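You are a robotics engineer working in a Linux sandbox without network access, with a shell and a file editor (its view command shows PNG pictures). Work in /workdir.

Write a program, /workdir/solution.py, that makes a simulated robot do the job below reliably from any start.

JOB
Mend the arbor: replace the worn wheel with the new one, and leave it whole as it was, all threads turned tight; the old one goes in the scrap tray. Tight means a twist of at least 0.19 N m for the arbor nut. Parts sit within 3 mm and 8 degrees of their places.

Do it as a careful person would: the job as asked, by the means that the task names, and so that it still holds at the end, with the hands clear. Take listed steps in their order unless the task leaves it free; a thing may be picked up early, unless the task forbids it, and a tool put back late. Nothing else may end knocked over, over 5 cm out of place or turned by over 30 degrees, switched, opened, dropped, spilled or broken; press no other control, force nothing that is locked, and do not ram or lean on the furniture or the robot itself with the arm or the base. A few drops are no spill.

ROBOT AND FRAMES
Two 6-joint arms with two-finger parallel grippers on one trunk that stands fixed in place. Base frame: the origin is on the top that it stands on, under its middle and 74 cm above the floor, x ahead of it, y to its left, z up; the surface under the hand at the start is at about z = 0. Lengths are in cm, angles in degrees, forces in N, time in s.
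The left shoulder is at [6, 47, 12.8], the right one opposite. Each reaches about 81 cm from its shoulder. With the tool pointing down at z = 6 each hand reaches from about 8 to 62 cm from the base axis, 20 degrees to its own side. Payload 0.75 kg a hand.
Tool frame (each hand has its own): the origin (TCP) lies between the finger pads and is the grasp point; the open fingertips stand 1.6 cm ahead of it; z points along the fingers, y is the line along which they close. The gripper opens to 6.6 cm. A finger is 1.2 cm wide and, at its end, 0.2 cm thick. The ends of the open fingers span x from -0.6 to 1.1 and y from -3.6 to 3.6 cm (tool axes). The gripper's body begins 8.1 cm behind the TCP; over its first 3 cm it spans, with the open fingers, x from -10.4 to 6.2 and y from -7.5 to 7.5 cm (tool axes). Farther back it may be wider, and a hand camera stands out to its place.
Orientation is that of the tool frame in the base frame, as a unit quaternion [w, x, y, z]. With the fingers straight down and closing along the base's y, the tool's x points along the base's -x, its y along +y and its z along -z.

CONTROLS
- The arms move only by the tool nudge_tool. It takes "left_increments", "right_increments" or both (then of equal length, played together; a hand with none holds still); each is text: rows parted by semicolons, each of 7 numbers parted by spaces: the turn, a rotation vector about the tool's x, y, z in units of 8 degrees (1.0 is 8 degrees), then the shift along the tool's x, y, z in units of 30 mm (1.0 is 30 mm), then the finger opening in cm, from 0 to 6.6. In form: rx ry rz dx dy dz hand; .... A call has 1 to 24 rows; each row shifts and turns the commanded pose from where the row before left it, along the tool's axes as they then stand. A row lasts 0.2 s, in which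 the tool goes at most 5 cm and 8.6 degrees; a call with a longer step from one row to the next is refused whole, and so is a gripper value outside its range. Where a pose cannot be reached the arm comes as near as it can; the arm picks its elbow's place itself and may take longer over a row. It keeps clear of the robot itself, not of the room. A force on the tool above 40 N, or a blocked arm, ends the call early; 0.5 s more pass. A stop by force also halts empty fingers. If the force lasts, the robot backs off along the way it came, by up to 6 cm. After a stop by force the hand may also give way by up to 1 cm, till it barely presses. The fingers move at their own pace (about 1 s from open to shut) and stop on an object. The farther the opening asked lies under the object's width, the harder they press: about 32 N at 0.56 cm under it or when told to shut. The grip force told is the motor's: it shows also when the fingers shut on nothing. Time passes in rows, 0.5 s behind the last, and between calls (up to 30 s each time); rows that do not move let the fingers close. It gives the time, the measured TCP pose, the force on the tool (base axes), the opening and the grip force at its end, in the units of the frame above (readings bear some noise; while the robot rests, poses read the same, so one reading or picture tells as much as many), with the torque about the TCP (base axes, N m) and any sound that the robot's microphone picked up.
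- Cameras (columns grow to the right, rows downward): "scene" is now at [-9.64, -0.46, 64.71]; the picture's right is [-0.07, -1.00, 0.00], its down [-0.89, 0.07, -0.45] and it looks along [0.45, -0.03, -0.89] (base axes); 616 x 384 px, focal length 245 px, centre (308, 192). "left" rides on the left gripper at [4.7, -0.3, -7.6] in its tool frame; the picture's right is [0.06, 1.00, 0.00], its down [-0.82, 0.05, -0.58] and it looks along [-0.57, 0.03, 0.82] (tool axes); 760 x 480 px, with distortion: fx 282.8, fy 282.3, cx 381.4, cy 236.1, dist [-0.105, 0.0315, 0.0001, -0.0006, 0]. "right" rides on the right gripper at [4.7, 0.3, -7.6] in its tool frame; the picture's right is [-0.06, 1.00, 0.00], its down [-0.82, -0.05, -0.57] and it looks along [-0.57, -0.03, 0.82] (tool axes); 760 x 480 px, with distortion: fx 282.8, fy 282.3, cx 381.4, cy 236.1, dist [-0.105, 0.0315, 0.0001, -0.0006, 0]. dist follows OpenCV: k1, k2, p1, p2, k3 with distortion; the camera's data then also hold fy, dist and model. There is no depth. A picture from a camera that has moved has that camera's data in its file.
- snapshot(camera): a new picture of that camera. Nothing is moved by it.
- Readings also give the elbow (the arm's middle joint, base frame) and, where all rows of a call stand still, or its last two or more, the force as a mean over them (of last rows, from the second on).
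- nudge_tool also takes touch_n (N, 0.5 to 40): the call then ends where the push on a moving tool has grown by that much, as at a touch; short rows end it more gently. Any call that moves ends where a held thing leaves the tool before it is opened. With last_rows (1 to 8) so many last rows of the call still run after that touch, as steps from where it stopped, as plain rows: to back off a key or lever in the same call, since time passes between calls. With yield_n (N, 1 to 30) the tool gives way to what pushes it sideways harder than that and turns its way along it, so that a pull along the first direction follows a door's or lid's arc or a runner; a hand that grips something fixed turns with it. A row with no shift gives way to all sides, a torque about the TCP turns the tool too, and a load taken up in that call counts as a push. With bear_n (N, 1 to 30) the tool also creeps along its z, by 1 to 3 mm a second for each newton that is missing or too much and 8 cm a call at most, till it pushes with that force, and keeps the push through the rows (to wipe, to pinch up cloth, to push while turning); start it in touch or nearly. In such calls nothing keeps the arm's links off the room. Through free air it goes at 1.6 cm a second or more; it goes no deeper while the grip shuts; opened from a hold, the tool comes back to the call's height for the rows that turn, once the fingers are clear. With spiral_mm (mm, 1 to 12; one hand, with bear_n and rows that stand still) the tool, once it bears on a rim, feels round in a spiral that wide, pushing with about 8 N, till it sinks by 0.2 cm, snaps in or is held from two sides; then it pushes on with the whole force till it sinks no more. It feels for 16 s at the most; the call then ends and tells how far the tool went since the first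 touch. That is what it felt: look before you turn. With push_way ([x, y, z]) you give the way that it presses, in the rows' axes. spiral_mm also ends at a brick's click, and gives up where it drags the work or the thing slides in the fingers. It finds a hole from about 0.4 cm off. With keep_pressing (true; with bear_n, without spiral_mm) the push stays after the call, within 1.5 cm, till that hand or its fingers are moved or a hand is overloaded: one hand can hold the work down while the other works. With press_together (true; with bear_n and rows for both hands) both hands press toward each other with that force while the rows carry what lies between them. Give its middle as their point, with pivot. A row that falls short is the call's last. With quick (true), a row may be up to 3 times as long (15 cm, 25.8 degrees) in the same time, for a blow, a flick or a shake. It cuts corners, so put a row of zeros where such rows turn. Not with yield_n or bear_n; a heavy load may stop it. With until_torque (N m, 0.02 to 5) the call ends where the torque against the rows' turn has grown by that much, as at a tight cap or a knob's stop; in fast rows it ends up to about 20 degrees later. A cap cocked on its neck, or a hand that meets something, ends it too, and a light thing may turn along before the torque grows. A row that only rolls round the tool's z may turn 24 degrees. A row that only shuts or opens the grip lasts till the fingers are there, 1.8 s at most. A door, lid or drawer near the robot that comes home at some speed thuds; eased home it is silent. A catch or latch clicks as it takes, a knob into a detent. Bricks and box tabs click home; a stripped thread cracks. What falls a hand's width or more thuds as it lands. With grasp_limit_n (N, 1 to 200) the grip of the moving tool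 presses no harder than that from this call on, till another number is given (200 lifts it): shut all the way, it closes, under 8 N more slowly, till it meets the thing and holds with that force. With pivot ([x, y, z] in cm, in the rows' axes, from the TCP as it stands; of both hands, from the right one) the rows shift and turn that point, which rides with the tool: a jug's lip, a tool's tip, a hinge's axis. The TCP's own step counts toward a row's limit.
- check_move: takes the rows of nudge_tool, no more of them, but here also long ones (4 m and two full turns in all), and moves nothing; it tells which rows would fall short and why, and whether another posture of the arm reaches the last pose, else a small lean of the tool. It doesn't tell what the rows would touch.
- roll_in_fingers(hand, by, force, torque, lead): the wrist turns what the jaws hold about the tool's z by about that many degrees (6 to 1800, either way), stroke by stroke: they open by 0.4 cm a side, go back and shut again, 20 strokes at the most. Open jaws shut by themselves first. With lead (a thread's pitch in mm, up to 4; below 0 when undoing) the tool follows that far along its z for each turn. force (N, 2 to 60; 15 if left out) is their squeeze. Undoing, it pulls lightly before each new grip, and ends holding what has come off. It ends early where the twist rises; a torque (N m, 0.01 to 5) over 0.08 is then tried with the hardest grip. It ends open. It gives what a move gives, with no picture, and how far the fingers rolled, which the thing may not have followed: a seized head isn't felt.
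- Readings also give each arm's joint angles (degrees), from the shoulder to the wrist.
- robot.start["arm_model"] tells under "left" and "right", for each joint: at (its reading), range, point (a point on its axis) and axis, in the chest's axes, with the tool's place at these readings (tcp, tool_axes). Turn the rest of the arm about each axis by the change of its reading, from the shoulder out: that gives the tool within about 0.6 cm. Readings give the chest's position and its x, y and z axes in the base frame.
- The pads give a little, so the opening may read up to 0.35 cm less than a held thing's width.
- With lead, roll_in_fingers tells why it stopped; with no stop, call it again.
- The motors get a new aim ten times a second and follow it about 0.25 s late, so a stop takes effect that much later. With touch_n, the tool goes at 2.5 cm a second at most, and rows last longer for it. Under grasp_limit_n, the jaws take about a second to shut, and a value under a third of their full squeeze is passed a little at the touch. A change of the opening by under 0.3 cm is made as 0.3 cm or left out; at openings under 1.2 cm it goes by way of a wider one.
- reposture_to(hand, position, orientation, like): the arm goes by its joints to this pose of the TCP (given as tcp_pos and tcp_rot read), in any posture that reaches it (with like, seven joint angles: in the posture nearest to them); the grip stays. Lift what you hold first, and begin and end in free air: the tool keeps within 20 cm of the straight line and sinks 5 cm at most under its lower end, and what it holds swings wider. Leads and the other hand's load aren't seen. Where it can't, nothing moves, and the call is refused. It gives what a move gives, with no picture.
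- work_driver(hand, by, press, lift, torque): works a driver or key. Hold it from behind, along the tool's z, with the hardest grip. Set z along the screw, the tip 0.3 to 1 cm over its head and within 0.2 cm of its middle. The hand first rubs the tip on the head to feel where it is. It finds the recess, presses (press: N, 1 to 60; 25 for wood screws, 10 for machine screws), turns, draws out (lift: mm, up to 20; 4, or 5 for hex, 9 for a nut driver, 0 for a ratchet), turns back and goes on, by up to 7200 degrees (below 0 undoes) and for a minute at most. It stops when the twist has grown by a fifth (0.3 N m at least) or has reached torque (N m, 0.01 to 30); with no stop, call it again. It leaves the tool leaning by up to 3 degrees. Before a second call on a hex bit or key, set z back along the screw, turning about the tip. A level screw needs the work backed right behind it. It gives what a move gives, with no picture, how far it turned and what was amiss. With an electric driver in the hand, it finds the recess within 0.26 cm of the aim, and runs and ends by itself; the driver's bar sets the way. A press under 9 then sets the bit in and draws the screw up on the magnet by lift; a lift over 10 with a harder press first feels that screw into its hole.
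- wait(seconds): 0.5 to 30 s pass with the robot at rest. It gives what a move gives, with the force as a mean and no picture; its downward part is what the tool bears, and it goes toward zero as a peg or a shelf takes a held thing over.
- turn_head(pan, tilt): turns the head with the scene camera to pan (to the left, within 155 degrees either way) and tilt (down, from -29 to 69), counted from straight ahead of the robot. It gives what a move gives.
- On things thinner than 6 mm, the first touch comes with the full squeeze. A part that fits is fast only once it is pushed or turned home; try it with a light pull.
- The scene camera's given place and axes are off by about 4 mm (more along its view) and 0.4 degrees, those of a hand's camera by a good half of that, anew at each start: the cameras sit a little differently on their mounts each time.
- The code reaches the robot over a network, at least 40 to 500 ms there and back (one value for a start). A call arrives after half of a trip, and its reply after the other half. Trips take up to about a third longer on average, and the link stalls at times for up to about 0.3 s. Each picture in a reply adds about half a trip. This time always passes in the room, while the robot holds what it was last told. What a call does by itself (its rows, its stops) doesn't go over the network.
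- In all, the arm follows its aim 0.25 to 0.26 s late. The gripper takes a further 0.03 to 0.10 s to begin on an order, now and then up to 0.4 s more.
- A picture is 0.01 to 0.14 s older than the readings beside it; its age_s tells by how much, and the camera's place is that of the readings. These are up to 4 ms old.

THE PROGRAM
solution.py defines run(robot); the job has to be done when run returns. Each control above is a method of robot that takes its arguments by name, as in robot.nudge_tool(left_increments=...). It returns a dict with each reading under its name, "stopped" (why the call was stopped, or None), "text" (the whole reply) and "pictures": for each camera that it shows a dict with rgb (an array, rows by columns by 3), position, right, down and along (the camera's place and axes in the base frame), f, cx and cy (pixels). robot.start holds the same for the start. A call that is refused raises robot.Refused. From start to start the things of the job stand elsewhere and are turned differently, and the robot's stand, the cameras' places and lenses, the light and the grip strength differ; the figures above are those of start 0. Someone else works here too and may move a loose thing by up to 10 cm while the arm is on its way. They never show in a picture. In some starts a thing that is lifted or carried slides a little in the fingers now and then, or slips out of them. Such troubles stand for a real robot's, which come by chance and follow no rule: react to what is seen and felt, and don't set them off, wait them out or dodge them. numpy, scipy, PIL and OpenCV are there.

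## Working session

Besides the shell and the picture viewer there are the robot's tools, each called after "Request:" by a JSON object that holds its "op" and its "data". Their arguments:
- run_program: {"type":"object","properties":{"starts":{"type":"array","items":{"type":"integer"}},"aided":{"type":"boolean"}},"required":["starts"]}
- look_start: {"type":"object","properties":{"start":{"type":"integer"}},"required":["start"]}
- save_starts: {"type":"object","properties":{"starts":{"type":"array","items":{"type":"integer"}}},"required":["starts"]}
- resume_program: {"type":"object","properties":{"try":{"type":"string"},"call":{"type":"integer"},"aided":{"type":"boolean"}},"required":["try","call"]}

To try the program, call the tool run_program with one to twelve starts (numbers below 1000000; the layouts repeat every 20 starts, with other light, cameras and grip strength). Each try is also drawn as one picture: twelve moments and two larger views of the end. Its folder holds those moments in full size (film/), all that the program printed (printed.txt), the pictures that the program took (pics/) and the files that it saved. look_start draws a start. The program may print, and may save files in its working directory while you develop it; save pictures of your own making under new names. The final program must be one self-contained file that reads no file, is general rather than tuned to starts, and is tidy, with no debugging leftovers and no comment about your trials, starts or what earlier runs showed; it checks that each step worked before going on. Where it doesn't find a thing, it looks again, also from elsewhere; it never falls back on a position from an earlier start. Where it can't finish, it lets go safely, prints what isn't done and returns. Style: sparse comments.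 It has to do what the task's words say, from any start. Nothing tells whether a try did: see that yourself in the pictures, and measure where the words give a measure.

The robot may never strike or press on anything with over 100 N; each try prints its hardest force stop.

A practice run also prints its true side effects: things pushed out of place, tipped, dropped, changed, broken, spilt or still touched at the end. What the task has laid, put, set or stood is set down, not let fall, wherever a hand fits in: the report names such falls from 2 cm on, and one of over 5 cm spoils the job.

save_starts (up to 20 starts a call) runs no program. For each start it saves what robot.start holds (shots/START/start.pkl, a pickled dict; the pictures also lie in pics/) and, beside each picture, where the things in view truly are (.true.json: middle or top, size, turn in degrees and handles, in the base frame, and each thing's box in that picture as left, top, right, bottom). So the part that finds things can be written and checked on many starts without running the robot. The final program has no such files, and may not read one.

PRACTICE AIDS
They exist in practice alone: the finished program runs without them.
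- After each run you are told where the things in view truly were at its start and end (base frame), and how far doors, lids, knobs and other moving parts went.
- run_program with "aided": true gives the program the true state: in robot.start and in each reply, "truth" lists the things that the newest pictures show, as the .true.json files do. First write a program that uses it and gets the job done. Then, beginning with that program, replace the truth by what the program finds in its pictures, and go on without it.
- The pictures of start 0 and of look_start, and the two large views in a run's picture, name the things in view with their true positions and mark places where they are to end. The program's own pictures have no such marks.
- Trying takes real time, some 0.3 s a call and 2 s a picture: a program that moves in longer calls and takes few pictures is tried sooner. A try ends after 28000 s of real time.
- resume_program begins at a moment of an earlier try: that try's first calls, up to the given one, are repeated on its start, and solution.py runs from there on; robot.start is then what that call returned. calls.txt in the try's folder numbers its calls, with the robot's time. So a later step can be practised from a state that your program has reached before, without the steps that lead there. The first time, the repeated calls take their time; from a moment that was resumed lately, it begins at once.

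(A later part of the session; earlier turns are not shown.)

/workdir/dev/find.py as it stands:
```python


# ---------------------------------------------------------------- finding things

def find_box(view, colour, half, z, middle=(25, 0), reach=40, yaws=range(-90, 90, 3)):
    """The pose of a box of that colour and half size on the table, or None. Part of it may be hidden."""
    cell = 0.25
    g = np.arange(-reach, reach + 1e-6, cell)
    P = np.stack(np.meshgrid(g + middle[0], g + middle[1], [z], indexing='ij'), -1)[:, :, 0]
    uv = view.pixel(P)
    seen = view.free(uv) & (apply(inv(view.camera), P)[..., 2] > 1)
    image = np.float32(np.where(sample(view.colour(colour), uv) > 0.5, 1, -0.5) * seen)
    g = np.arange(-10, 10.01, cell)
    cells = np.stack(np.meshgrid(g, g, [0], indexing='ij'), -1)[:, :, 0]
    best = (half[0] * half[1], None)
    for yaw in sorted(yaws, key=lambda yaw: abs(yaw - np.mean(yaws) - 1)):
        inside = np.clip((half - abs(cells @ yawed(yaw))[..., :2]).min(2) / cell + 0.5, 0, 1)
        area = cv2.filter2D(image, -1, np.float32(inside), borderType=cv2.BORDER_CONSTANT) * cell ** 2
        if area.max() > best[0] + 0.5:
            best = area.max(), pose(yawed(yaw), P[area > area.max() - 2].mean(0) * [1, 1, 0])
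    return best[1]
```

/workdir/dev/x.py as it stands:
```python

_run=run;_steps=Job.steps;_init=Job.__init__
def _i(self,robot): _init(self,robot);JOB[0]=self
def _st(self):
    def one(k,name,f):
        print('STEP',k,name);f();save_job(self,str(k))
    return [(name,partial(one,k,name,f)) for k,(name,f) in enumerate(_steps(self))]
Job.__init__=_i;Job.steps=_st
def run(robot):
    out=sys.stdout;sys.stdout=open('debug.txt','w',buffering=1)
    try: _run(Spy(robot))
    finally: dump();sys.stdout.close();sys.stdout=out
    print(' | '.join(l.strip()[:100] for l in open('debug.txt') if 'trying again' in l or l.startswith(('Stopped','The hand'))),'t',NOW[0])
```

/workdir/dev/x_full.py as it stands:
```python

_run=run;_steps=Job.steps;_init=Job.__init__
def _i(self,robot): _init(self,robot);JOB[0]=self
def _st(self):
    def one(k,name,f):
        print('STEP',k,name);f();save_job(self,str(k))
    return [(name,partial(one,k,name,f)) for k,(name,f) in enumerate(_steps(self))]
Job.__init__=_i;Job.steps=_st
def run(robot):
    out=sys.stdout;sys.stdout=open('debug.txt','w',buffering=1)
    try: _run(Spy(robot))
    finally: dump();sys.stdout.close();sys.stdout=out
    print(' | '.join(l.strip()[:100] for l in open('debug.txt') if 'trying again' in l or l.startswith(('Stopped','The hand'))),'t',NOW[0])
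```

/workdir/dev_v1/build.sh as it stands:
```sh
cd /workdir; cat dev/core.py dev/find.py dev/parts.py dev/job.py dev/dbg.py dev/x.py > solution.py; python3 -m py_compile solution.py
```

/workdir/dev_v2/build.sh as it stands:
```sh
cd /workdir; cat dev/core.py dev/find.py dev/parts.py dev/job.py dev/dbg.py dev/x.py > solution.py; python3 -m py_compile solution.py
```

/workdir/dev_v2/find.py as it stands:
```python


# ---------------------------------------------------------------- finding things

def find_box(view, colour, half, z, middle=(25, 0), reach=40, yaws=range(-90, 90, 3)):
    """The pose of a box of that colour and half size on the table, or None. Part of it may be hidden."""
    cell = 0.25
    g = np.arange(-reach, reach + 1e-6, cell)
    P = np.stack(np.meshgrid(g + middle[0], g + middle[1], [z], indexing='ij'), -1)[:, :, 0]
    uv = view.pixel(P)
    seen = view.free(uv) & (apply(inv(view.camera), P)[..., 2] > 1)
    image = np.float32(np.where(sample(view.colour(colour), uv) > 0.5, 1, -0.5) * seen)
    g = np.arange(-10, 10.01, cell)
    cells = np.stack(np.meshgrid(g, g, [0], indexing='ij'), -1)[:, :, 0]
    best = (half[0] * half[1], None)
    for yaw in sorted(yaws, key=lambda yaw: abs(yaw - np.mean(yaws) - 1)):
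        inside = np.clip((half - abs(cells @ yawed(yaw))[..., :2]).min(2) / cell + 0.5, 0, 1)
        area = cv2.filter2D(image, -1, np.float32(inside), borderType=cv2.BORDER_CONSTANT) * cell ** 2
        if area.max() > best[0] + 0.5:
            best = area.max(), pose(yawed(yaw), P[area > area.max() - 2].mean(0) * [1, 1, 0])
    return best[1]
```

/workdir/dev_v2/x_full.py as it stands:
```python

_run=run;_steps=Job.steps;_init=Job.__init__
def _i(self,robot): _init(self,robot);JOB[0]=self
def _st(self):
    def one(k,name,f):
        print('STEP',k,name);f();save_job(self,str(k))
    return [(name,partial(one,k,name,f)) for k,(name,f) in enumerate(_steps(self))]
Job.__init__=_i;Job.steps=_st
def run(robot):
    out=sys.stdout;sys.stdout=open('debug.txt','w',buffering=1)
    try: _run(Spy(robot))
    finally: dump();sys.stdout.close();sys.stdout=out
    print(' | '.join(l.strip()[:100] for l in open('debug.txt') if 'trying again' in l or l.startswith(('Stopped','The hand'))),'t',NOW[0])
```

View /workdir/runs/029_start107/film.png

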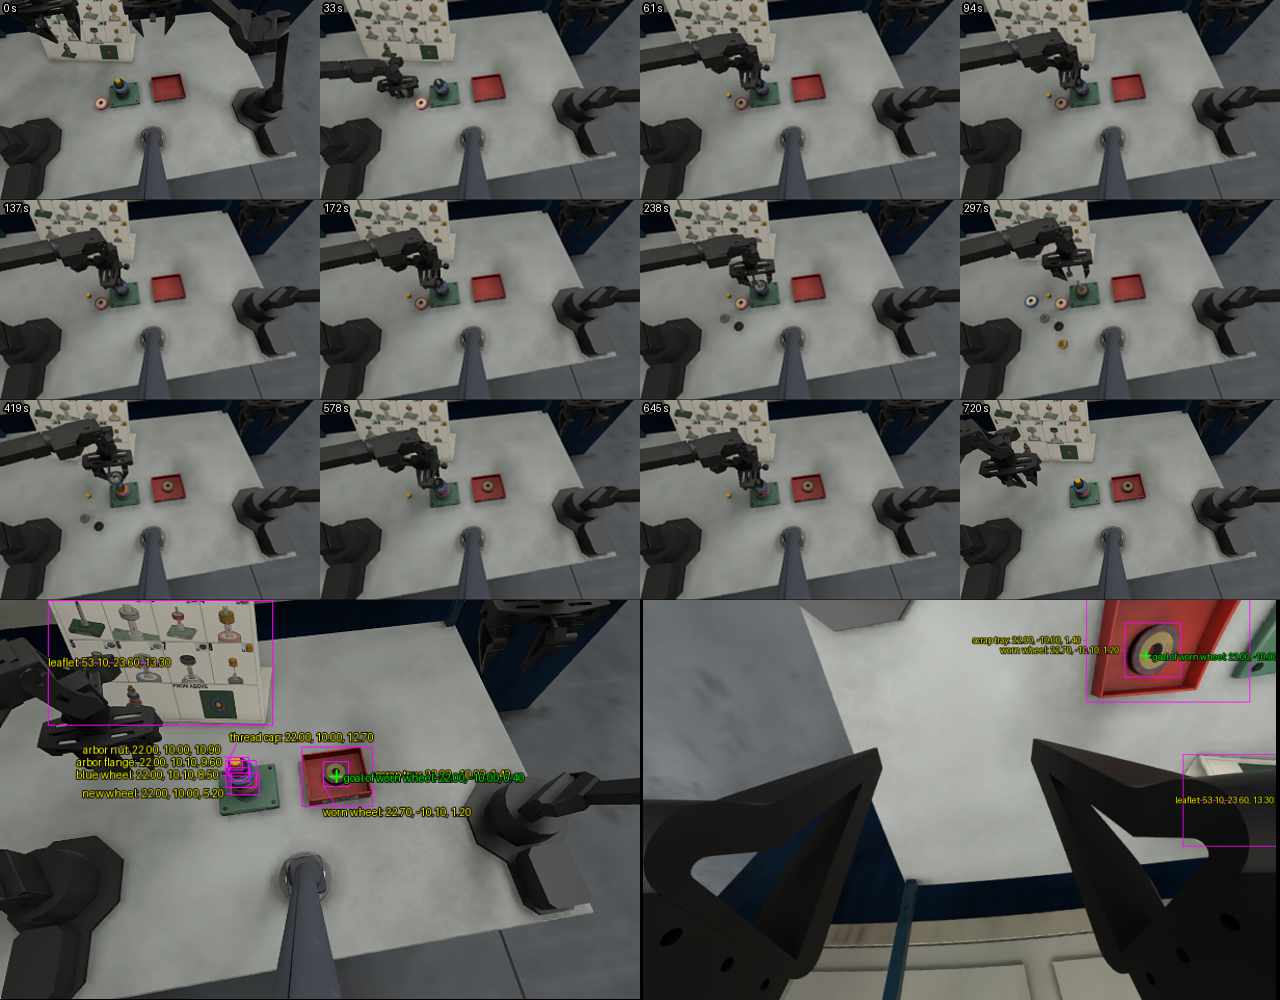

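```bash
cd /workdir && ls runs/029_start107 runs/029_start107/pics | head -20; ls runs/029_start107/pics | grep png | tr '\n' ' '; echo; grep -n snapshot runs/029_start107/calls.txt | awk '{printf "%s@%s ",$1,$2}'; head -c 600 runs/029_start107/pics/$(ls runs/029_start107/pics | grep json | tail -1)
```

```text
runs/029_start107:
calls.txt
film
film.png
pics
printed.txt
solution.py

runs/029_start107/pics:
000_left.json
000_left.png
000_right.json
000_right.png
000_scene.json
000_scene.png
002_scene.json
002_scene.png
004_left.json
004_left.png
005_left.json
000_left.png 000_right.png 000_scene.png 002_scene.png 004_left.png 005_left.png 008_left.png 010_left.png 012_left.png 015_left.png 017_left.png 025_left.png 032_left.png 035_left.png 152_left.png 159_left.png 161_left.png 176_left.png 183_left.png 185_left.png 197_left.png 203_left.png 205_left.png 220_left.png 227_left.png 229_left.png 243_left.png 245_left.png 250_left.png 254_left.png 256_left.png 262_left.png 274_left.png 276_left.png 279_left.png 285_left.png 297_left.png 299_left.png 301_left.png 312_left.png 323_left.png 325_left.png 327_left.png 334_left.png 345_left.png 348_left.png 350_left.png 356_left.png 373_left.png 379_left.png 381_left.png 391_left.png 484_left.png 486_left.png 488_left.png 495_left.png 512_left.png 
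2:2@3.5 4:4@6.5 5:5@6.9 7:7@9.2 9:9@11.4 11:11@13.2 13:13@15.5 15:15@16.9 21:21@27.4 27:27@38.3 29:29@39.7 125:125@192.1 131:131@203.2 133:133@204.8 147:147@223.9 153:153@235.4 155:155@236.9 165:165@253.1 171:171@264.2 173:173@266.0 186:186@286.2 192:192@297.2 194:194@299.1 207:207@319.0 209:209@321.9 214:214@329.4 217:217@337.3 219:219@339.7 225:225@349.5 236:236@365.8 238:238@370.6 240:240@372.9 246:246@383.4 257:257@398.4 259:259@402.9 261:261@405.1 271:271@419.1 282:282@433.4 284:284@437.6 286:286@440.1 292:292@449.7 303:303@463.4 305:305@467.3 307:307@469.5 313:313@479.5 329:329@506.4 335:335@515.1 337:337@517.3 346:346@529.9 434:434@681.5 436:436@685.1 438:438@687.4 445:445@698.5 462:462@715.7 {"position": [18.55, 9.81, 22.48], "right": [-0.0608, 0.9975, 0.0349], "down": [0.7932, 0.027, 0.6084], "along": [0.606, 0.0647, -0.7928], "f": 282.8, "cx": 381.4, "cy": 236.1, "fy": 282.3, "dist": [-0.105, 0.0315, 0.0001, -0.0006, 0], "model": "radial", "age_s": 0.045}
```

```bash
cd /workdir && cp solution.py dev/final_029.py && cp dev/x_full.py dev/x.py && sh dev/build.sh
```

```text
(no output)
```

Request:
{"op": "run_program", "data": {"starts": [107,66,67,68,69,70,71,73], "aided": true}}

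```text
start 107: the program ran to its end; ended at 674 s after 434 calls; force stops 0; side effects: none; picture: runs/030_start107/film.png
truly, at the start (base frame, cm): new wheel middle [19.2, 20.2, 0.8], turned -112.0 degrees; blue wheel middle [22.0, 10.0, 8.5], turned -90.0 degrees; arbor flange middle [22.0, 10.0, 9.6], turned -90.0 degrees; arbor nut middle [22.0, 10.0, 10.9], turned -90.0 degrees; thread cap middle [22.0, 10.0, 12.7], turned -90.0 degrees; worn wheel middle [22.0, 10.0, 5.2], turned -90.0 degrees; scrap tray top [22.0, -10.0, 0.4], turned -90.0 degrees; scrap tray middle [22.0, -10.0, 1.4], turned -90.0 degrees; leaflet middle [53.1, 23.6, 13.3], turned -101.0 degrees
truly, at the end (base frame, cm): new wheel middle [22.0, 10.0, 5.2], turned 159.0 degrees; blue wheel middle [22.0, 10.1, 8.5], turned -90.0 degrees; arbor flange middle [22.0, 10.1, 9.6], turned -90.0 degrees; arbor nut middle [22.0, 10.0, 10.9], turned -169.0 degrees; thread cap middle [22.0, 10.0, 12.7], turned -92.0 degrees; worn wheel middle [22.8, -10.2, 1.2], turned 179.0 degrees; scrap tray top [22.0, -10.0, 0.4], turned -90.0 degrees; leaflet middle [53.1, 23.6, 13.3], turned -101.0 degrees; scrap tray middle [22.0, -10.0, 1.4], turned -90.0 degrees
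 t 674.2

start 66: the program ran to its end; ended at 869 s after 450 calls; force stops 0; side effects: none; picture: runs/030_start66/film.png
truly, at the start (base frame, cm): new wheel middle [16.3, 19.9, 0.8], turned -47.0 degrees; blue wheel middle [27.0, 10.0, 8.5], turned -90.0 degrees; arbor flange middle [27.0, 10.0, 9.6], turned -90.0 degrees; arbor nut middle [27.0, 10.0, 10.9], turned -90.0 degrees; thread cap middle [27.0, 10.0, 12.7], turned -90.0 degrees; worn wheel middle [27.0, 10.0, 5.2], turned -90.0 degrees; scrap tray top [27.0, -10.0, 0.4], turned -90.0 degrees; scrap tray middle [27.0, -10.0, 1.4], turned -90.0 degrees; leaflet middle [52.2, 7.4, 13.3], turned -92.0 degrees
truly, at the end (base frame, cm): arbor flange middle [27.0, 10.0, 3.9], turned -90.0 degrees; new wheel middle [27.0, 10.0, 5.2], turned -47.0 degrees; wheel spacer middle [27.1, 10.0, 6.9], turned -90.0 degrees; blue wheel middle [27.0, 9.9, 8.5], turned -90.0 degrees; arbor flange middle [27.0, 10.0, 9.6], turned -91.0 degrees; arbor nut middle [27.0, 10.0, 10.9], turned -146.0 degrees; thread cap middle [27.0, 10.0, 12.7], turned -92.0 degrees; worn wheel middle [27.9, -10.4, 1.2], turned -179.0 degrees; scrap tray top [27.0, -10.0, 0.4], turned -90.0 degrees; leaflet middle [52.2, 7.4, 13.3], turned -92.0 degrees; scrap tray middle [27.0, -10.0, 1.4], turned -90.0 degrees
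 t 868.6

start 67: the program ran to its end; ended at 792 s after 447 calls; force stops 0; side effects: none; picture: runs/030_start67/film.png
truly, at the start (base frame, cm): new wheel middle [19.2, 20.2, 0.8], turned -112.0 degrees; blue wheel middle [22.0, 10.0, 8.5], turned -90.0 degrees; arbor flange middle [22.0, 10.0, 9.6], turned -90.0 degrees; arbor nut middle [22.0, 10.0, 10.9], turned -90.0 degrees; thread cap middle [22.0, 10.0, 12.7], turned -90.0 degrees; worn wheel middle [22.0, 10.0, 5.2], turned -90.0 degrees; scrap tray top [22.0, -10.0, 0.4], turned -90.0 degrees; scrap tray middle [22.0, -10.0, 1.4], turned -90.0 degrees; leaflet middle [53.1, 23.6, 13.3], turned -101.0 degrees
truly, at the end (base frame, cm): new wheel middle [22.0, 10.0, 5.2], turned 166.0 degrees; blue wheel middle [22.0, 10.0, 8.5], turned -88.0 degrees; arbor flange middle [22.0, 10.0, 9.6], turned -102.0 degrees; arbor nut middle [22.0, 10.0, 10.9], turned -91.0 degrees; thread cap middle [22.0, 10.0, 12.7], turned -91.0 degrees; worn wheel middle [22.6, -10.1, 1.2], turned 180.0 degrees; scrap tray top [22.0, -10.0, 0.4], turned -90.0 degrees; leaflet middle [53.1, 23.6, 13.3], turned -101.0 degrees; scrap tray middle [22.0, -10.0, 1.4], turned -90.0 degrees
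 t 791.8

start 68: the program ran to its end; ended at 605 s after 413 calls; force stops 0; side effects: none; picture: runs/030_start68/film.png
truly, at the start (base frame, cm): new wheel middle [12.2, 23.8, 0.8], turned -9.0 degrees; blue wheel middle [22.0, 10.0, 8.5], turned -90.0 degrees; arbor flange middle [22.0, 10.0, 9.6], turned -90.0 degrees; arbor nut middle [22.0, 10.0, 10.9], turned -90.0 degrees; thread cap middle [22.0, 10.0, 12.7], turned -90.0 degrees; worn wheel middle [22.0, 10.0, 5.2], turned -90.0 degrees; scrap tray top [22.0, -10.0, 0.4], turned -90.0 degrees; scrap tray middle [22.0, -10.0, 1.4], turned -90.0 degrees; leaflet middle [49.9, 5.3, 13.3], turned -74.0 degrees
truly, at the end (base frame, cm): new wheel middle [22.0, 10.0, 5.2], turned -9.0 degrees; blue wheel middle [22.0, 10.0, 8.5], turned -71.0 degrees; arbor flange middle [22.0, 10.1, 9.6], turned -91.0 degrees; arbor nut middle [22.0, 10.0, 10.9], turned -163.0 degrees; thread cap middle [22.0, 10.0, 12.7], turned -76.0 degrees; worn wheel middle [22.9, -10.9, 1.2], turned 180.0 degrees; scrap tray top [22.0, -10.0, 0.4], turned -90.0 degrees; leaflet middle [49.9, 5.3, 13.3], turned -74.0 degrees; scrap tray middle [22.0, -10.0, 1.4], turned -90.0 degrees
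 t 604.7

start 69: the program ran to its end; ended at 667 s after 458 calls; force stops 0; side effects: none; picture: runs/030_start69/film.png
truly, at the start (base frame, cm): new wheel middle [36.6, 6.8, 0.8], turned 58.0 degrees; blue wheel middle [27.0, 5.0, 8.5], turned -90.0 degrees; arbor flange middle [27.0, 5.0, 9.6], turned -90.0 degrees; arbor nut middle [27.0, 5.0, 10.9], turned -90.0 degrees; thread cap middle [27.0, 5.0, 12.7], turned -90.0 degrees; worn wheel middle [27.0, 5.0, 5.2], turned -90.0 degrees; scrap tray top [27.0, -15.0, 0.4], turned -90.0 degrees; scrap tray middle [27.0, -15.0, 1.4], turned -90.0 degrees; leaflet middle [57.9, 5.9, 13.3], turned -99.0 degrees
truly, at the end (base frame, cm): arbor flange middle [27.0, 5.0, 3.9], turned -90.0 degrees; new wheel middle [27.0, 4.9, 5.2], turned 57.0 degrees; wheel spacer middle [27.0, 4.9, 6.9], turned -91.0 degrees; blue wheel middle [27.0, 5.0, 8.5], turned -89.0 degrees; arbor flange middle [26.9, 5.0, 9.6], turned -90.0 degrees; arbor nut middle [27.0, 5.0, 10.9], turned -154.0 degrees; thread cap middle [27.0, 5.0, 12.7], turned -90.0 degrees; worn wheel middle [27.4, -14.4, 1.2], turned 177.0 degrees; scrap tray top [27.0, -15.0, 0.4], turned -90.0 degrees; scrap tray middle [27.0, -15.0, 1.4], turned -90.0 degrees; leaflet middle [57.9, 5.9, 13.3], turned -99.0 degrees
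 t 667.1

start 70: the program ran to its end; ended at 684 s after 445 calls; force stops 1, the hardest at 44 N; side effects: none; picture: runs/030_start70/film.png
truly, at the start (base frame, cm): new wheel middle [16.9, 32.1, 0.8], turned -9.0 degrees; blue wheel middle [22.0, 5.0, 8.5], turned -90.0 degrees; arbor flange middle [22.0, 5.0, 9.6], turned -90.0 degrees; arbor nut middle [22.0, 5.0, 10.9], turned -90.0 degrees; thread cap middle [22.0, 5.0, 12.7], turned -90.0 degrees; worn wheel middle [22.0, 5.0, 5.2], turned -90.0 degrees; scrap tray top [22.0, -15.0, 0.4], turned -90.0 degrees; leaflet middle [47.2, 8.5, 13.3], turned -96.0 degrees; scrap tray middle [22.0, -15.0, 1.4], turned -90.0 degrees
truly, at the end (base frame, cm): new wheel middle [22.0, 5.0, 5.2], turned -10.0 degrees; blue wheel middle [22.0, 4.9, 8.5], turned -91.0 degrees; arbor flange middle [22.0, 4.9, 9.6], turned -91.0 degrees; arbor nut middle [22.0, 5.0, 10.9], turned -112.0 degrees; thread cap middle [22.0, 5.0, 12.7], turned -91.0 degrees; worn wheel middle [22.8, -14.6, 1.2], turned -180.0 degrees; scrap tray top [22.0, -15.0, 0.4], turned -90.0 degrees; leaflet middle [47.2, 8.5, 13.3], turned -96.0 degrees; scrap tray middle [22.0, -15.0, 1.4], turned -90.0 degrees
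 t 683.9

start 71: the program ran to its end; ended at 738 s after 447 calls; force stops 0; side effects: none; picture: runs/030_start71/film.png
truly, at the start (base frame, cm): new wheel middle [33.9, 23.6, 0.8], turned -130.0 degrees; blue wheel middle [27.0, 10.0, 8.5], turned -90.0 degrees; arbor flange middle [27.0, 10.0, 9.6], turned -90.0 degrees; arbor nut middle [27.0, 10.0, 10.9], turned -90.0 degrees; thread cap middle [27.0, 10.0, 12.7], turned -90.0 degrees; worn wheel middle [27.0, 10.0, 5.2], turned -90.0 degrees; scrap tray top [27.0, -10.0, 0.4], turned -90.0 degrees; scrap tray middle [27.0, -10.0, 1.4], turned -90.0 degrees; leaflet middle [56.4, 17.7, 13.3], turned -98.0 degrees
truly, at the end (base frame, cm): arbor flange middle [27.0, 10.0, 3.9], turned -90.0 degrees; new wheel middle [27.0, 10.0, 5.2], turned 35.0 degrees; wheel spacer middle [27.0, 9.9, 6.9], turned -91.0 degrees; blue wheel middle [26.9, 10.0, 8.5], turned -90.0 degrees; arbor flange middle [27.0, 10.0, 9.6], turned -75.0 degrees; arbor nut middle [27.0, 10.0, 10.9], turned 179.0 degrees; thread cap middle [27.0, 10.0, 12.7], turned -90.0 degrees; worn wheel middle [27.7, -10.4, 1.2], turned 180.0 degrees; scrap tray top [27.0, -10.0, 0.4], turned -90.0 degrees; leaflet middle [56.4, 17.7, 13.3], turned -98.0 degrees; scrap tray middle [27.0, -10.0, 1.4], turned -90.0 degrees
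 t 737.4

start 73: the program ran to its end; ended at 626 s after 428 calls; force stops 0; side effects: none; picture: runs/030_start73/film.png
truly, at the start (base frame, cm): new wheel middle [8.3, 11.4, 0.8], turned -48.0 degrees; blue wheel middle [22.0, 10.0, 8.5], turned -90.0 degrees; arbor flange middle [22.0, 10.0, 9.6], turned -90.0 degrees; arbor nut middle [22.0, 10.0, 10.9], turned -90.0 degrees; thread cap middle [22.0, 10.0, 12.7], turned -90.0 degrees; worn wheel middle [22.0, 10.0, 5.2], turned -90.0 degrees; scrap tray top [22.0, -10.0, 0.4], turned -90.0 degrees; scrap tray middle [22.0, -10.0, 1.4], turned -90.0 degrees; leaflet middle [50.5, 13.1, 13.3], turned -82.0 degrees
truly, at the end (base frame, cm): new wheel middle [22.0, 9.9, 5.2], turned -34.0 degrees; blue wheel middle [22.0, 10.0, 8.5], turned -91.0 degrees; arbor flange middle [22.0, 10.0, 9.6], turned -90.0 degrees; arbor nut middle [22.0, 10.0, 10.9], turned -161.0 degrees; thread cap middle [22.0, 10.0, 12.7], turned -90.0 degrees; worn wheel middle [22.7, -10.9, 1.2], turned 180.0 degrees; scrap tray top [22.0, -10.0, 0.4], turned -90.0 degrees; leaflet middle [50.5, 13.1, 13.3], turned -82.0 degrees; scrap tray middle [22.0, -10.0, 1.4], turned -90.0 degrees
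 t 626.3
```

```bash
cd /workdir; grep ' twist ' runs/030_start67/debug.txt | tail -8; echo ---; grep ' twist ' runs/030_start70/debug.txt | tail -8; echo ---; grep -n '>>' runs/030_start70/debug.txt; ls runs | tail -12; cat dev/final.sh
```

```text
      twist -11 0.13
      twist -13 0.38
      twist -15 0.42
      twist -17 0.40
      twist -19 0.38
      twist -20 0.52
---
      twist -41 0.56
---
17:      >> #25 heard: pop
21:      >> #29 stopped in row 7 (left hand): touch
46:      >> #136 stopped in row 8 (left hand): touch
58:      >> #154 stopped in row 7 (left hand): touch
70:      >> #173 stopped in row 8 (left hand): touch
82:      >> #194 stopped in row 8 (left hand): touch
96:      >> #215 stopped in row 6 (left hand): touch
111:      >> #235 stopped in row 1 (left hand): touch
112:      >> #237 stopped in row 9 (left hand): touch
146:      >> #283 stopped in row 13 (left hand): touch
163:      >> #305 stopped in row 8 (left hand): touch
179:      >> #325 stopped in row 5 (left hand): touch
180:      >> #326 the left tool went since the first touch: [0.02, 0.02, -0.29]
183:      >> #328 left hand out of reach, approached as far as the arm can: row 1 (row 1: the arm can't take that pose from this posture; short by 0.0 cm and 3.0 degrees)
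184:      >> #330 stopped in row 2 (left hand): the force on the tool passed its limit at 44 N (the readings are from after the stop); the commanded pose is now the measured one
196:      >> #406 stopped in row 11 (left hand): the torque grew by the amount asked; the commanded pose is now the measured one
214:      >> #431 stopped in row 6 (left hand): touch
215:      >> #432 the left tool went since the first touch: [-0.16, 0.38, -0.9] / stopped in row 2 (left hand): it sank and bears again, or is held from two sides; the commanded pose is now the measured one
216:      >> #433 stopped in row 2 (left hand): touch
219:      >> #439 heard: snap
029_start114
029_start115
029_start116
029_start117
030_start107
030_start66
030_start67
030_start68
030_start69
030_start70
030_start71
030_start73
cd /workdir; cat dev/core.py dev/find.py dev/parts.py dev/job.py > solution.py; python3 -m py_compile solution.py
```

```bash
cd /workdir; sed -n 170,222p runs/030_start70/debug.txt | cut -c1-260; echo; sed -n 322,335p runs/030_start70/calls.txt | cut -c1-300
```

```text
      best_grasp L41 nut [-0.  0.]
      find_lying L42 nut 1.65 c1 [-5.37 12.94  1.02] t0/-96
      find_lying L43 nut 1.73 c1 [-5.47 12.95  1.13] t0/-143
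    approach nut #313 t463 [-5.25 12.96  4.44] z [ 0.2 -0.3] yaw 0 F [ 1.  -0.7  3.5] T [0.15, 0.08, -0.02] w 5.41 g 0.0
    close_on nut #316 t468 [-5.49 12.94  2.03] z [-0.3 -0.1] yaw 0 F [ 0.9 -3.3  8.8] T [0.35, 0.27, 0.02] w 3.71 g 32.3
    pick nut #317 t469 [-5.57 13.16  5.42] z [-0.3  0.5] yaw -0 F [-0.5  1.1 -6.2] T [-0.24, -0.05, 0.03] w 3.71 g 32.1
    fetch nut #317 t469 [-5.57 13.16  5.42] z [-0.3  0.5] yaw -0 F [-0.5  1.1 -6.2] T [-0.24, -0.05, 0.03] w 3.71 g 32.1
      find_held L44 nut [0.27 0.   1.98] slant -0.2
      sighted L44 [-0.03  0.02  0.04] [-0.16  0.14 -0.18]
      >> #325 stopped in row 5 (left hand): touch
      >> #326 the left tool went since the first touch: [0.02, 0.02, -0.29]
    slide_on  #327 t499 [-0.08  0.07 12.92] z [-0.4  0.3] yaw -0 F [-8.9  4.9  9.3] T [-0.45, 0.16, 0.01] w 3.71 g 32.2
    slide_down  #327 t499 [-0.08  0.07 12.92] z [-0.4  0.3] yaw -0 F [-8.9  4.9  9.3] T [-0.45, 0.16, 0.01] w 3.71 g 32.2
      >> #328 left hand out of reach, approached as far as the arm can: row 1 (row 1: the arm can't take that pose from this posture; short by 0.0 cm and 3.0 degrees)
      >> #330 stopped in row 2 (left hand): the force on the tool passed its limit at 44 N (the readings are from after the stop); the commanded pose is now the measured one
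    close_on nut #333 t507 [-0.11 -0.38 13.41] z [ 0.2 -0.7] yaw 85 F [-2.4  0.3 -0.9] T [-0.18, -0.12, -0.02] w 3.55 g 31.9
    close_on nut #341 t521 [-0.14 -0.11 13.33] z [-0.1 -0.4] yaw 85 F [-4.6  9.4 -0.4] T [-0.23, -0.1, 0.02] w 3.71 g 32.6
    close_on nut #349 t534 [-0.13 -0.19 13.32] z [-0.4 -0.5] yaw 85 F [-3.1  8.9  0.2] T [-0.18, -0.06, 0.04] w 3.71 g 32.4
    close_on nut #356 t547 [-0.13  0.02 13.23] z [-0.   0.1] yaw 85 F [-3.1  9.3  0.2] T [-0.19, -0.36, -0.01] w 3.63 g 32.3
    close_on nut #363 t558 [-0.13 -0.04 13.17] z [-0.2 -0.5] yaw 85 F [-2.9  7.4  0.4] T [-0.09, -0.03, 0.04] w 3.63 g 31.9
    close_on nut #370 t570 [-0.14 -0.06 13.04] z [-0.1 -0.4] yaw 85 F [-3.8  8.2 -0.5] T [0.01, -0.03, 0.05] w 3.66 g 32.2
    close_on nut #377 t582 [-0.12  0.07 12.94] z [ 0.3 -0.1] yaw 84 F [-1.5  4.2  0.7] T [0.14, 0.19, -0.02] w 3.71 g 32.2
    close_on nut #384 t593 [-0.12  0.14 12.84] z [ 0.1 -0.2] yaw 85 F [-1.6  6.3  0.4] T [-0.11, 0.03, 0.03] w 3.7 g 33.0
    close_on nut #391 t605 [-0.12 -0.07 12.68] z [-0.1  0. ] yaw 85 F [-3.8  6.3  0.2] T [0.0, 0.01, -0.01] w 3.55 g 31.9
    close_on nut #398 t617 [-0.12  0.06 12.51] z [-0.1 -0.1] yaw 85 F [-4.5 12.4 -0.3] T [-0.31, -0.19, 0.04] w 3.63 g 32.3
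    close_on nut #405 t629 [-0.11  0.01 12.51] z [0.1 0.1] yaw 85 F [-5.6 10.4  0.5] T [-0.21, -0.07, 0.04] w 3.68 g 32.4
      >> #406 stopped in row 11 (left hand): the torque grew by the amount asked; the commanded pose is now the measured one
      twist -41 0.56
    turn_home  -> True #407 t633 [-0.13  0.07 12.44] z [0.3 0.4] yaw -41 F [-2.1  1.4  0.2] T [-0.02, -0.2, 0.56] w 3.55 g 28.7
    do_up_nut  #407 t633 [-0.13  0.07 12.44] z [0.3 0.4] yaw -41 F [-2.1  1.4  0.2] T [-0.02, -0.2, 0.56] w 3.55 g 28.7
      sighted L45 [ 0.1  -0.03  0.02] [0.23 0.2  0.09]
      height_on_shaft L45 nut 0.09
    put_on nut #411 t637 [ 0.04 -0.17 14.82] z [-0.3 -0. ] yaw 0 F [ 1.3 -4.4 -1.1] T [-0.07, 0.06, 0.0] w 5.26 g 0.0
STATE 11 411
STEP 12 put the cap on
      best_grasp L45 cap [-0.  0.]
      find_lying L46 cap 1.95 c1 [ 0.51 13.06  0.73] t0/153
      find_lying L47 cap 1.85 c1 [ 0.46 13.07  0.87] t0/-85
    approach cap #415 t643 [ 0.55 13.    4.43] z [-0.2 -0.1] yaw -0 F [ 0.3 -0.3  2.6] T [0.22, 0.09, 0.0] w 3.46 g 0.0
    close_on cap #422 t651 [ 0.52 13.19  2.02] z [ 0.1 -0. ] yaw 0 F [ 0.9 -2.5  4. ] T [0.19, 0.23, -0.02] w 1.9 g 32.9
    pick cap #423 t652 [ 0.24 13.12  5.72] z [ 0.2 -0.3] yaw -0 F [-0.8  0.6 -5.4] T [-0.18, -0.1, -0.03] w 1.9 g 32.9
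    fetch cap #423 t652 [ 0.24 13.12  5.72] z [ 0.2 -0.3] yaw -0 F [-0.8  0.6 -5.4] T [-0.18, -0.1, -0.03] w 1.9 g 32.9
      find_held L48 cap [0.37 0.01 1.89] slant 0.3
      sighted L48 [-0.1   0.06 -0.01] [-0.17 -0.24 -0.07]
      >> #431 stopped in row 6 (left hand): touch
      >> #432 the left tool went since the first touch: [-0.16, 0.38, -0.9] / stopped in row 2 (left hand): it sank and bears again, or is held from two sides; the commanded pose is now the measured one
      >> #433 stopped in row 2 (left hand): touch
    slide_on  #433 t671 [-0.01  0.09 13.97] z [ 0.3 -0.5] yaw -0 F [ 0.  -0.5  1.7] T [0.21, 0.06, 0.0] w 1.9 g 32.5
    slide_down  #433 t671 [-0.01  0.09 13.97] z [ 0.3 -0.5] yaw -0 F [ 0.  -0.5  1.7] T [0.21, 0.06, 0.0] w 1.9 g 32.5
      >> #439 heard: snap
    press_cap  #439 t676 [-0.04  0.12 13.82] z [ 0.5 -0.9] yaw -0 F [-2.1  6.6 23.5] T [0.49, 0.15, -0.09] w 1.9 g 33.0
      sighted L49 [ 0.07 -0.08  0.02] [0.18 0.1  0.16]
      height_on_shaft L49 cap 0.05

322 475.7 s nudge_tool
323 476.6 s nudge_tool
324 477.4 s nudge_tool
325 479.2 s nudge_tool
326 497.7 s nudge_tool
327 498.6 s nudge_tool
328 500.4 s nudge_tool
329 501.9 s nudge_tool
330 503.2 s nudge_tool
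331 504.4 s nudge_tool
332 505.3 s nudge_tool
333 507.0 s nudge_tool
334 507.9 s nudge_tool
335 512.4 s nudge_tool
```

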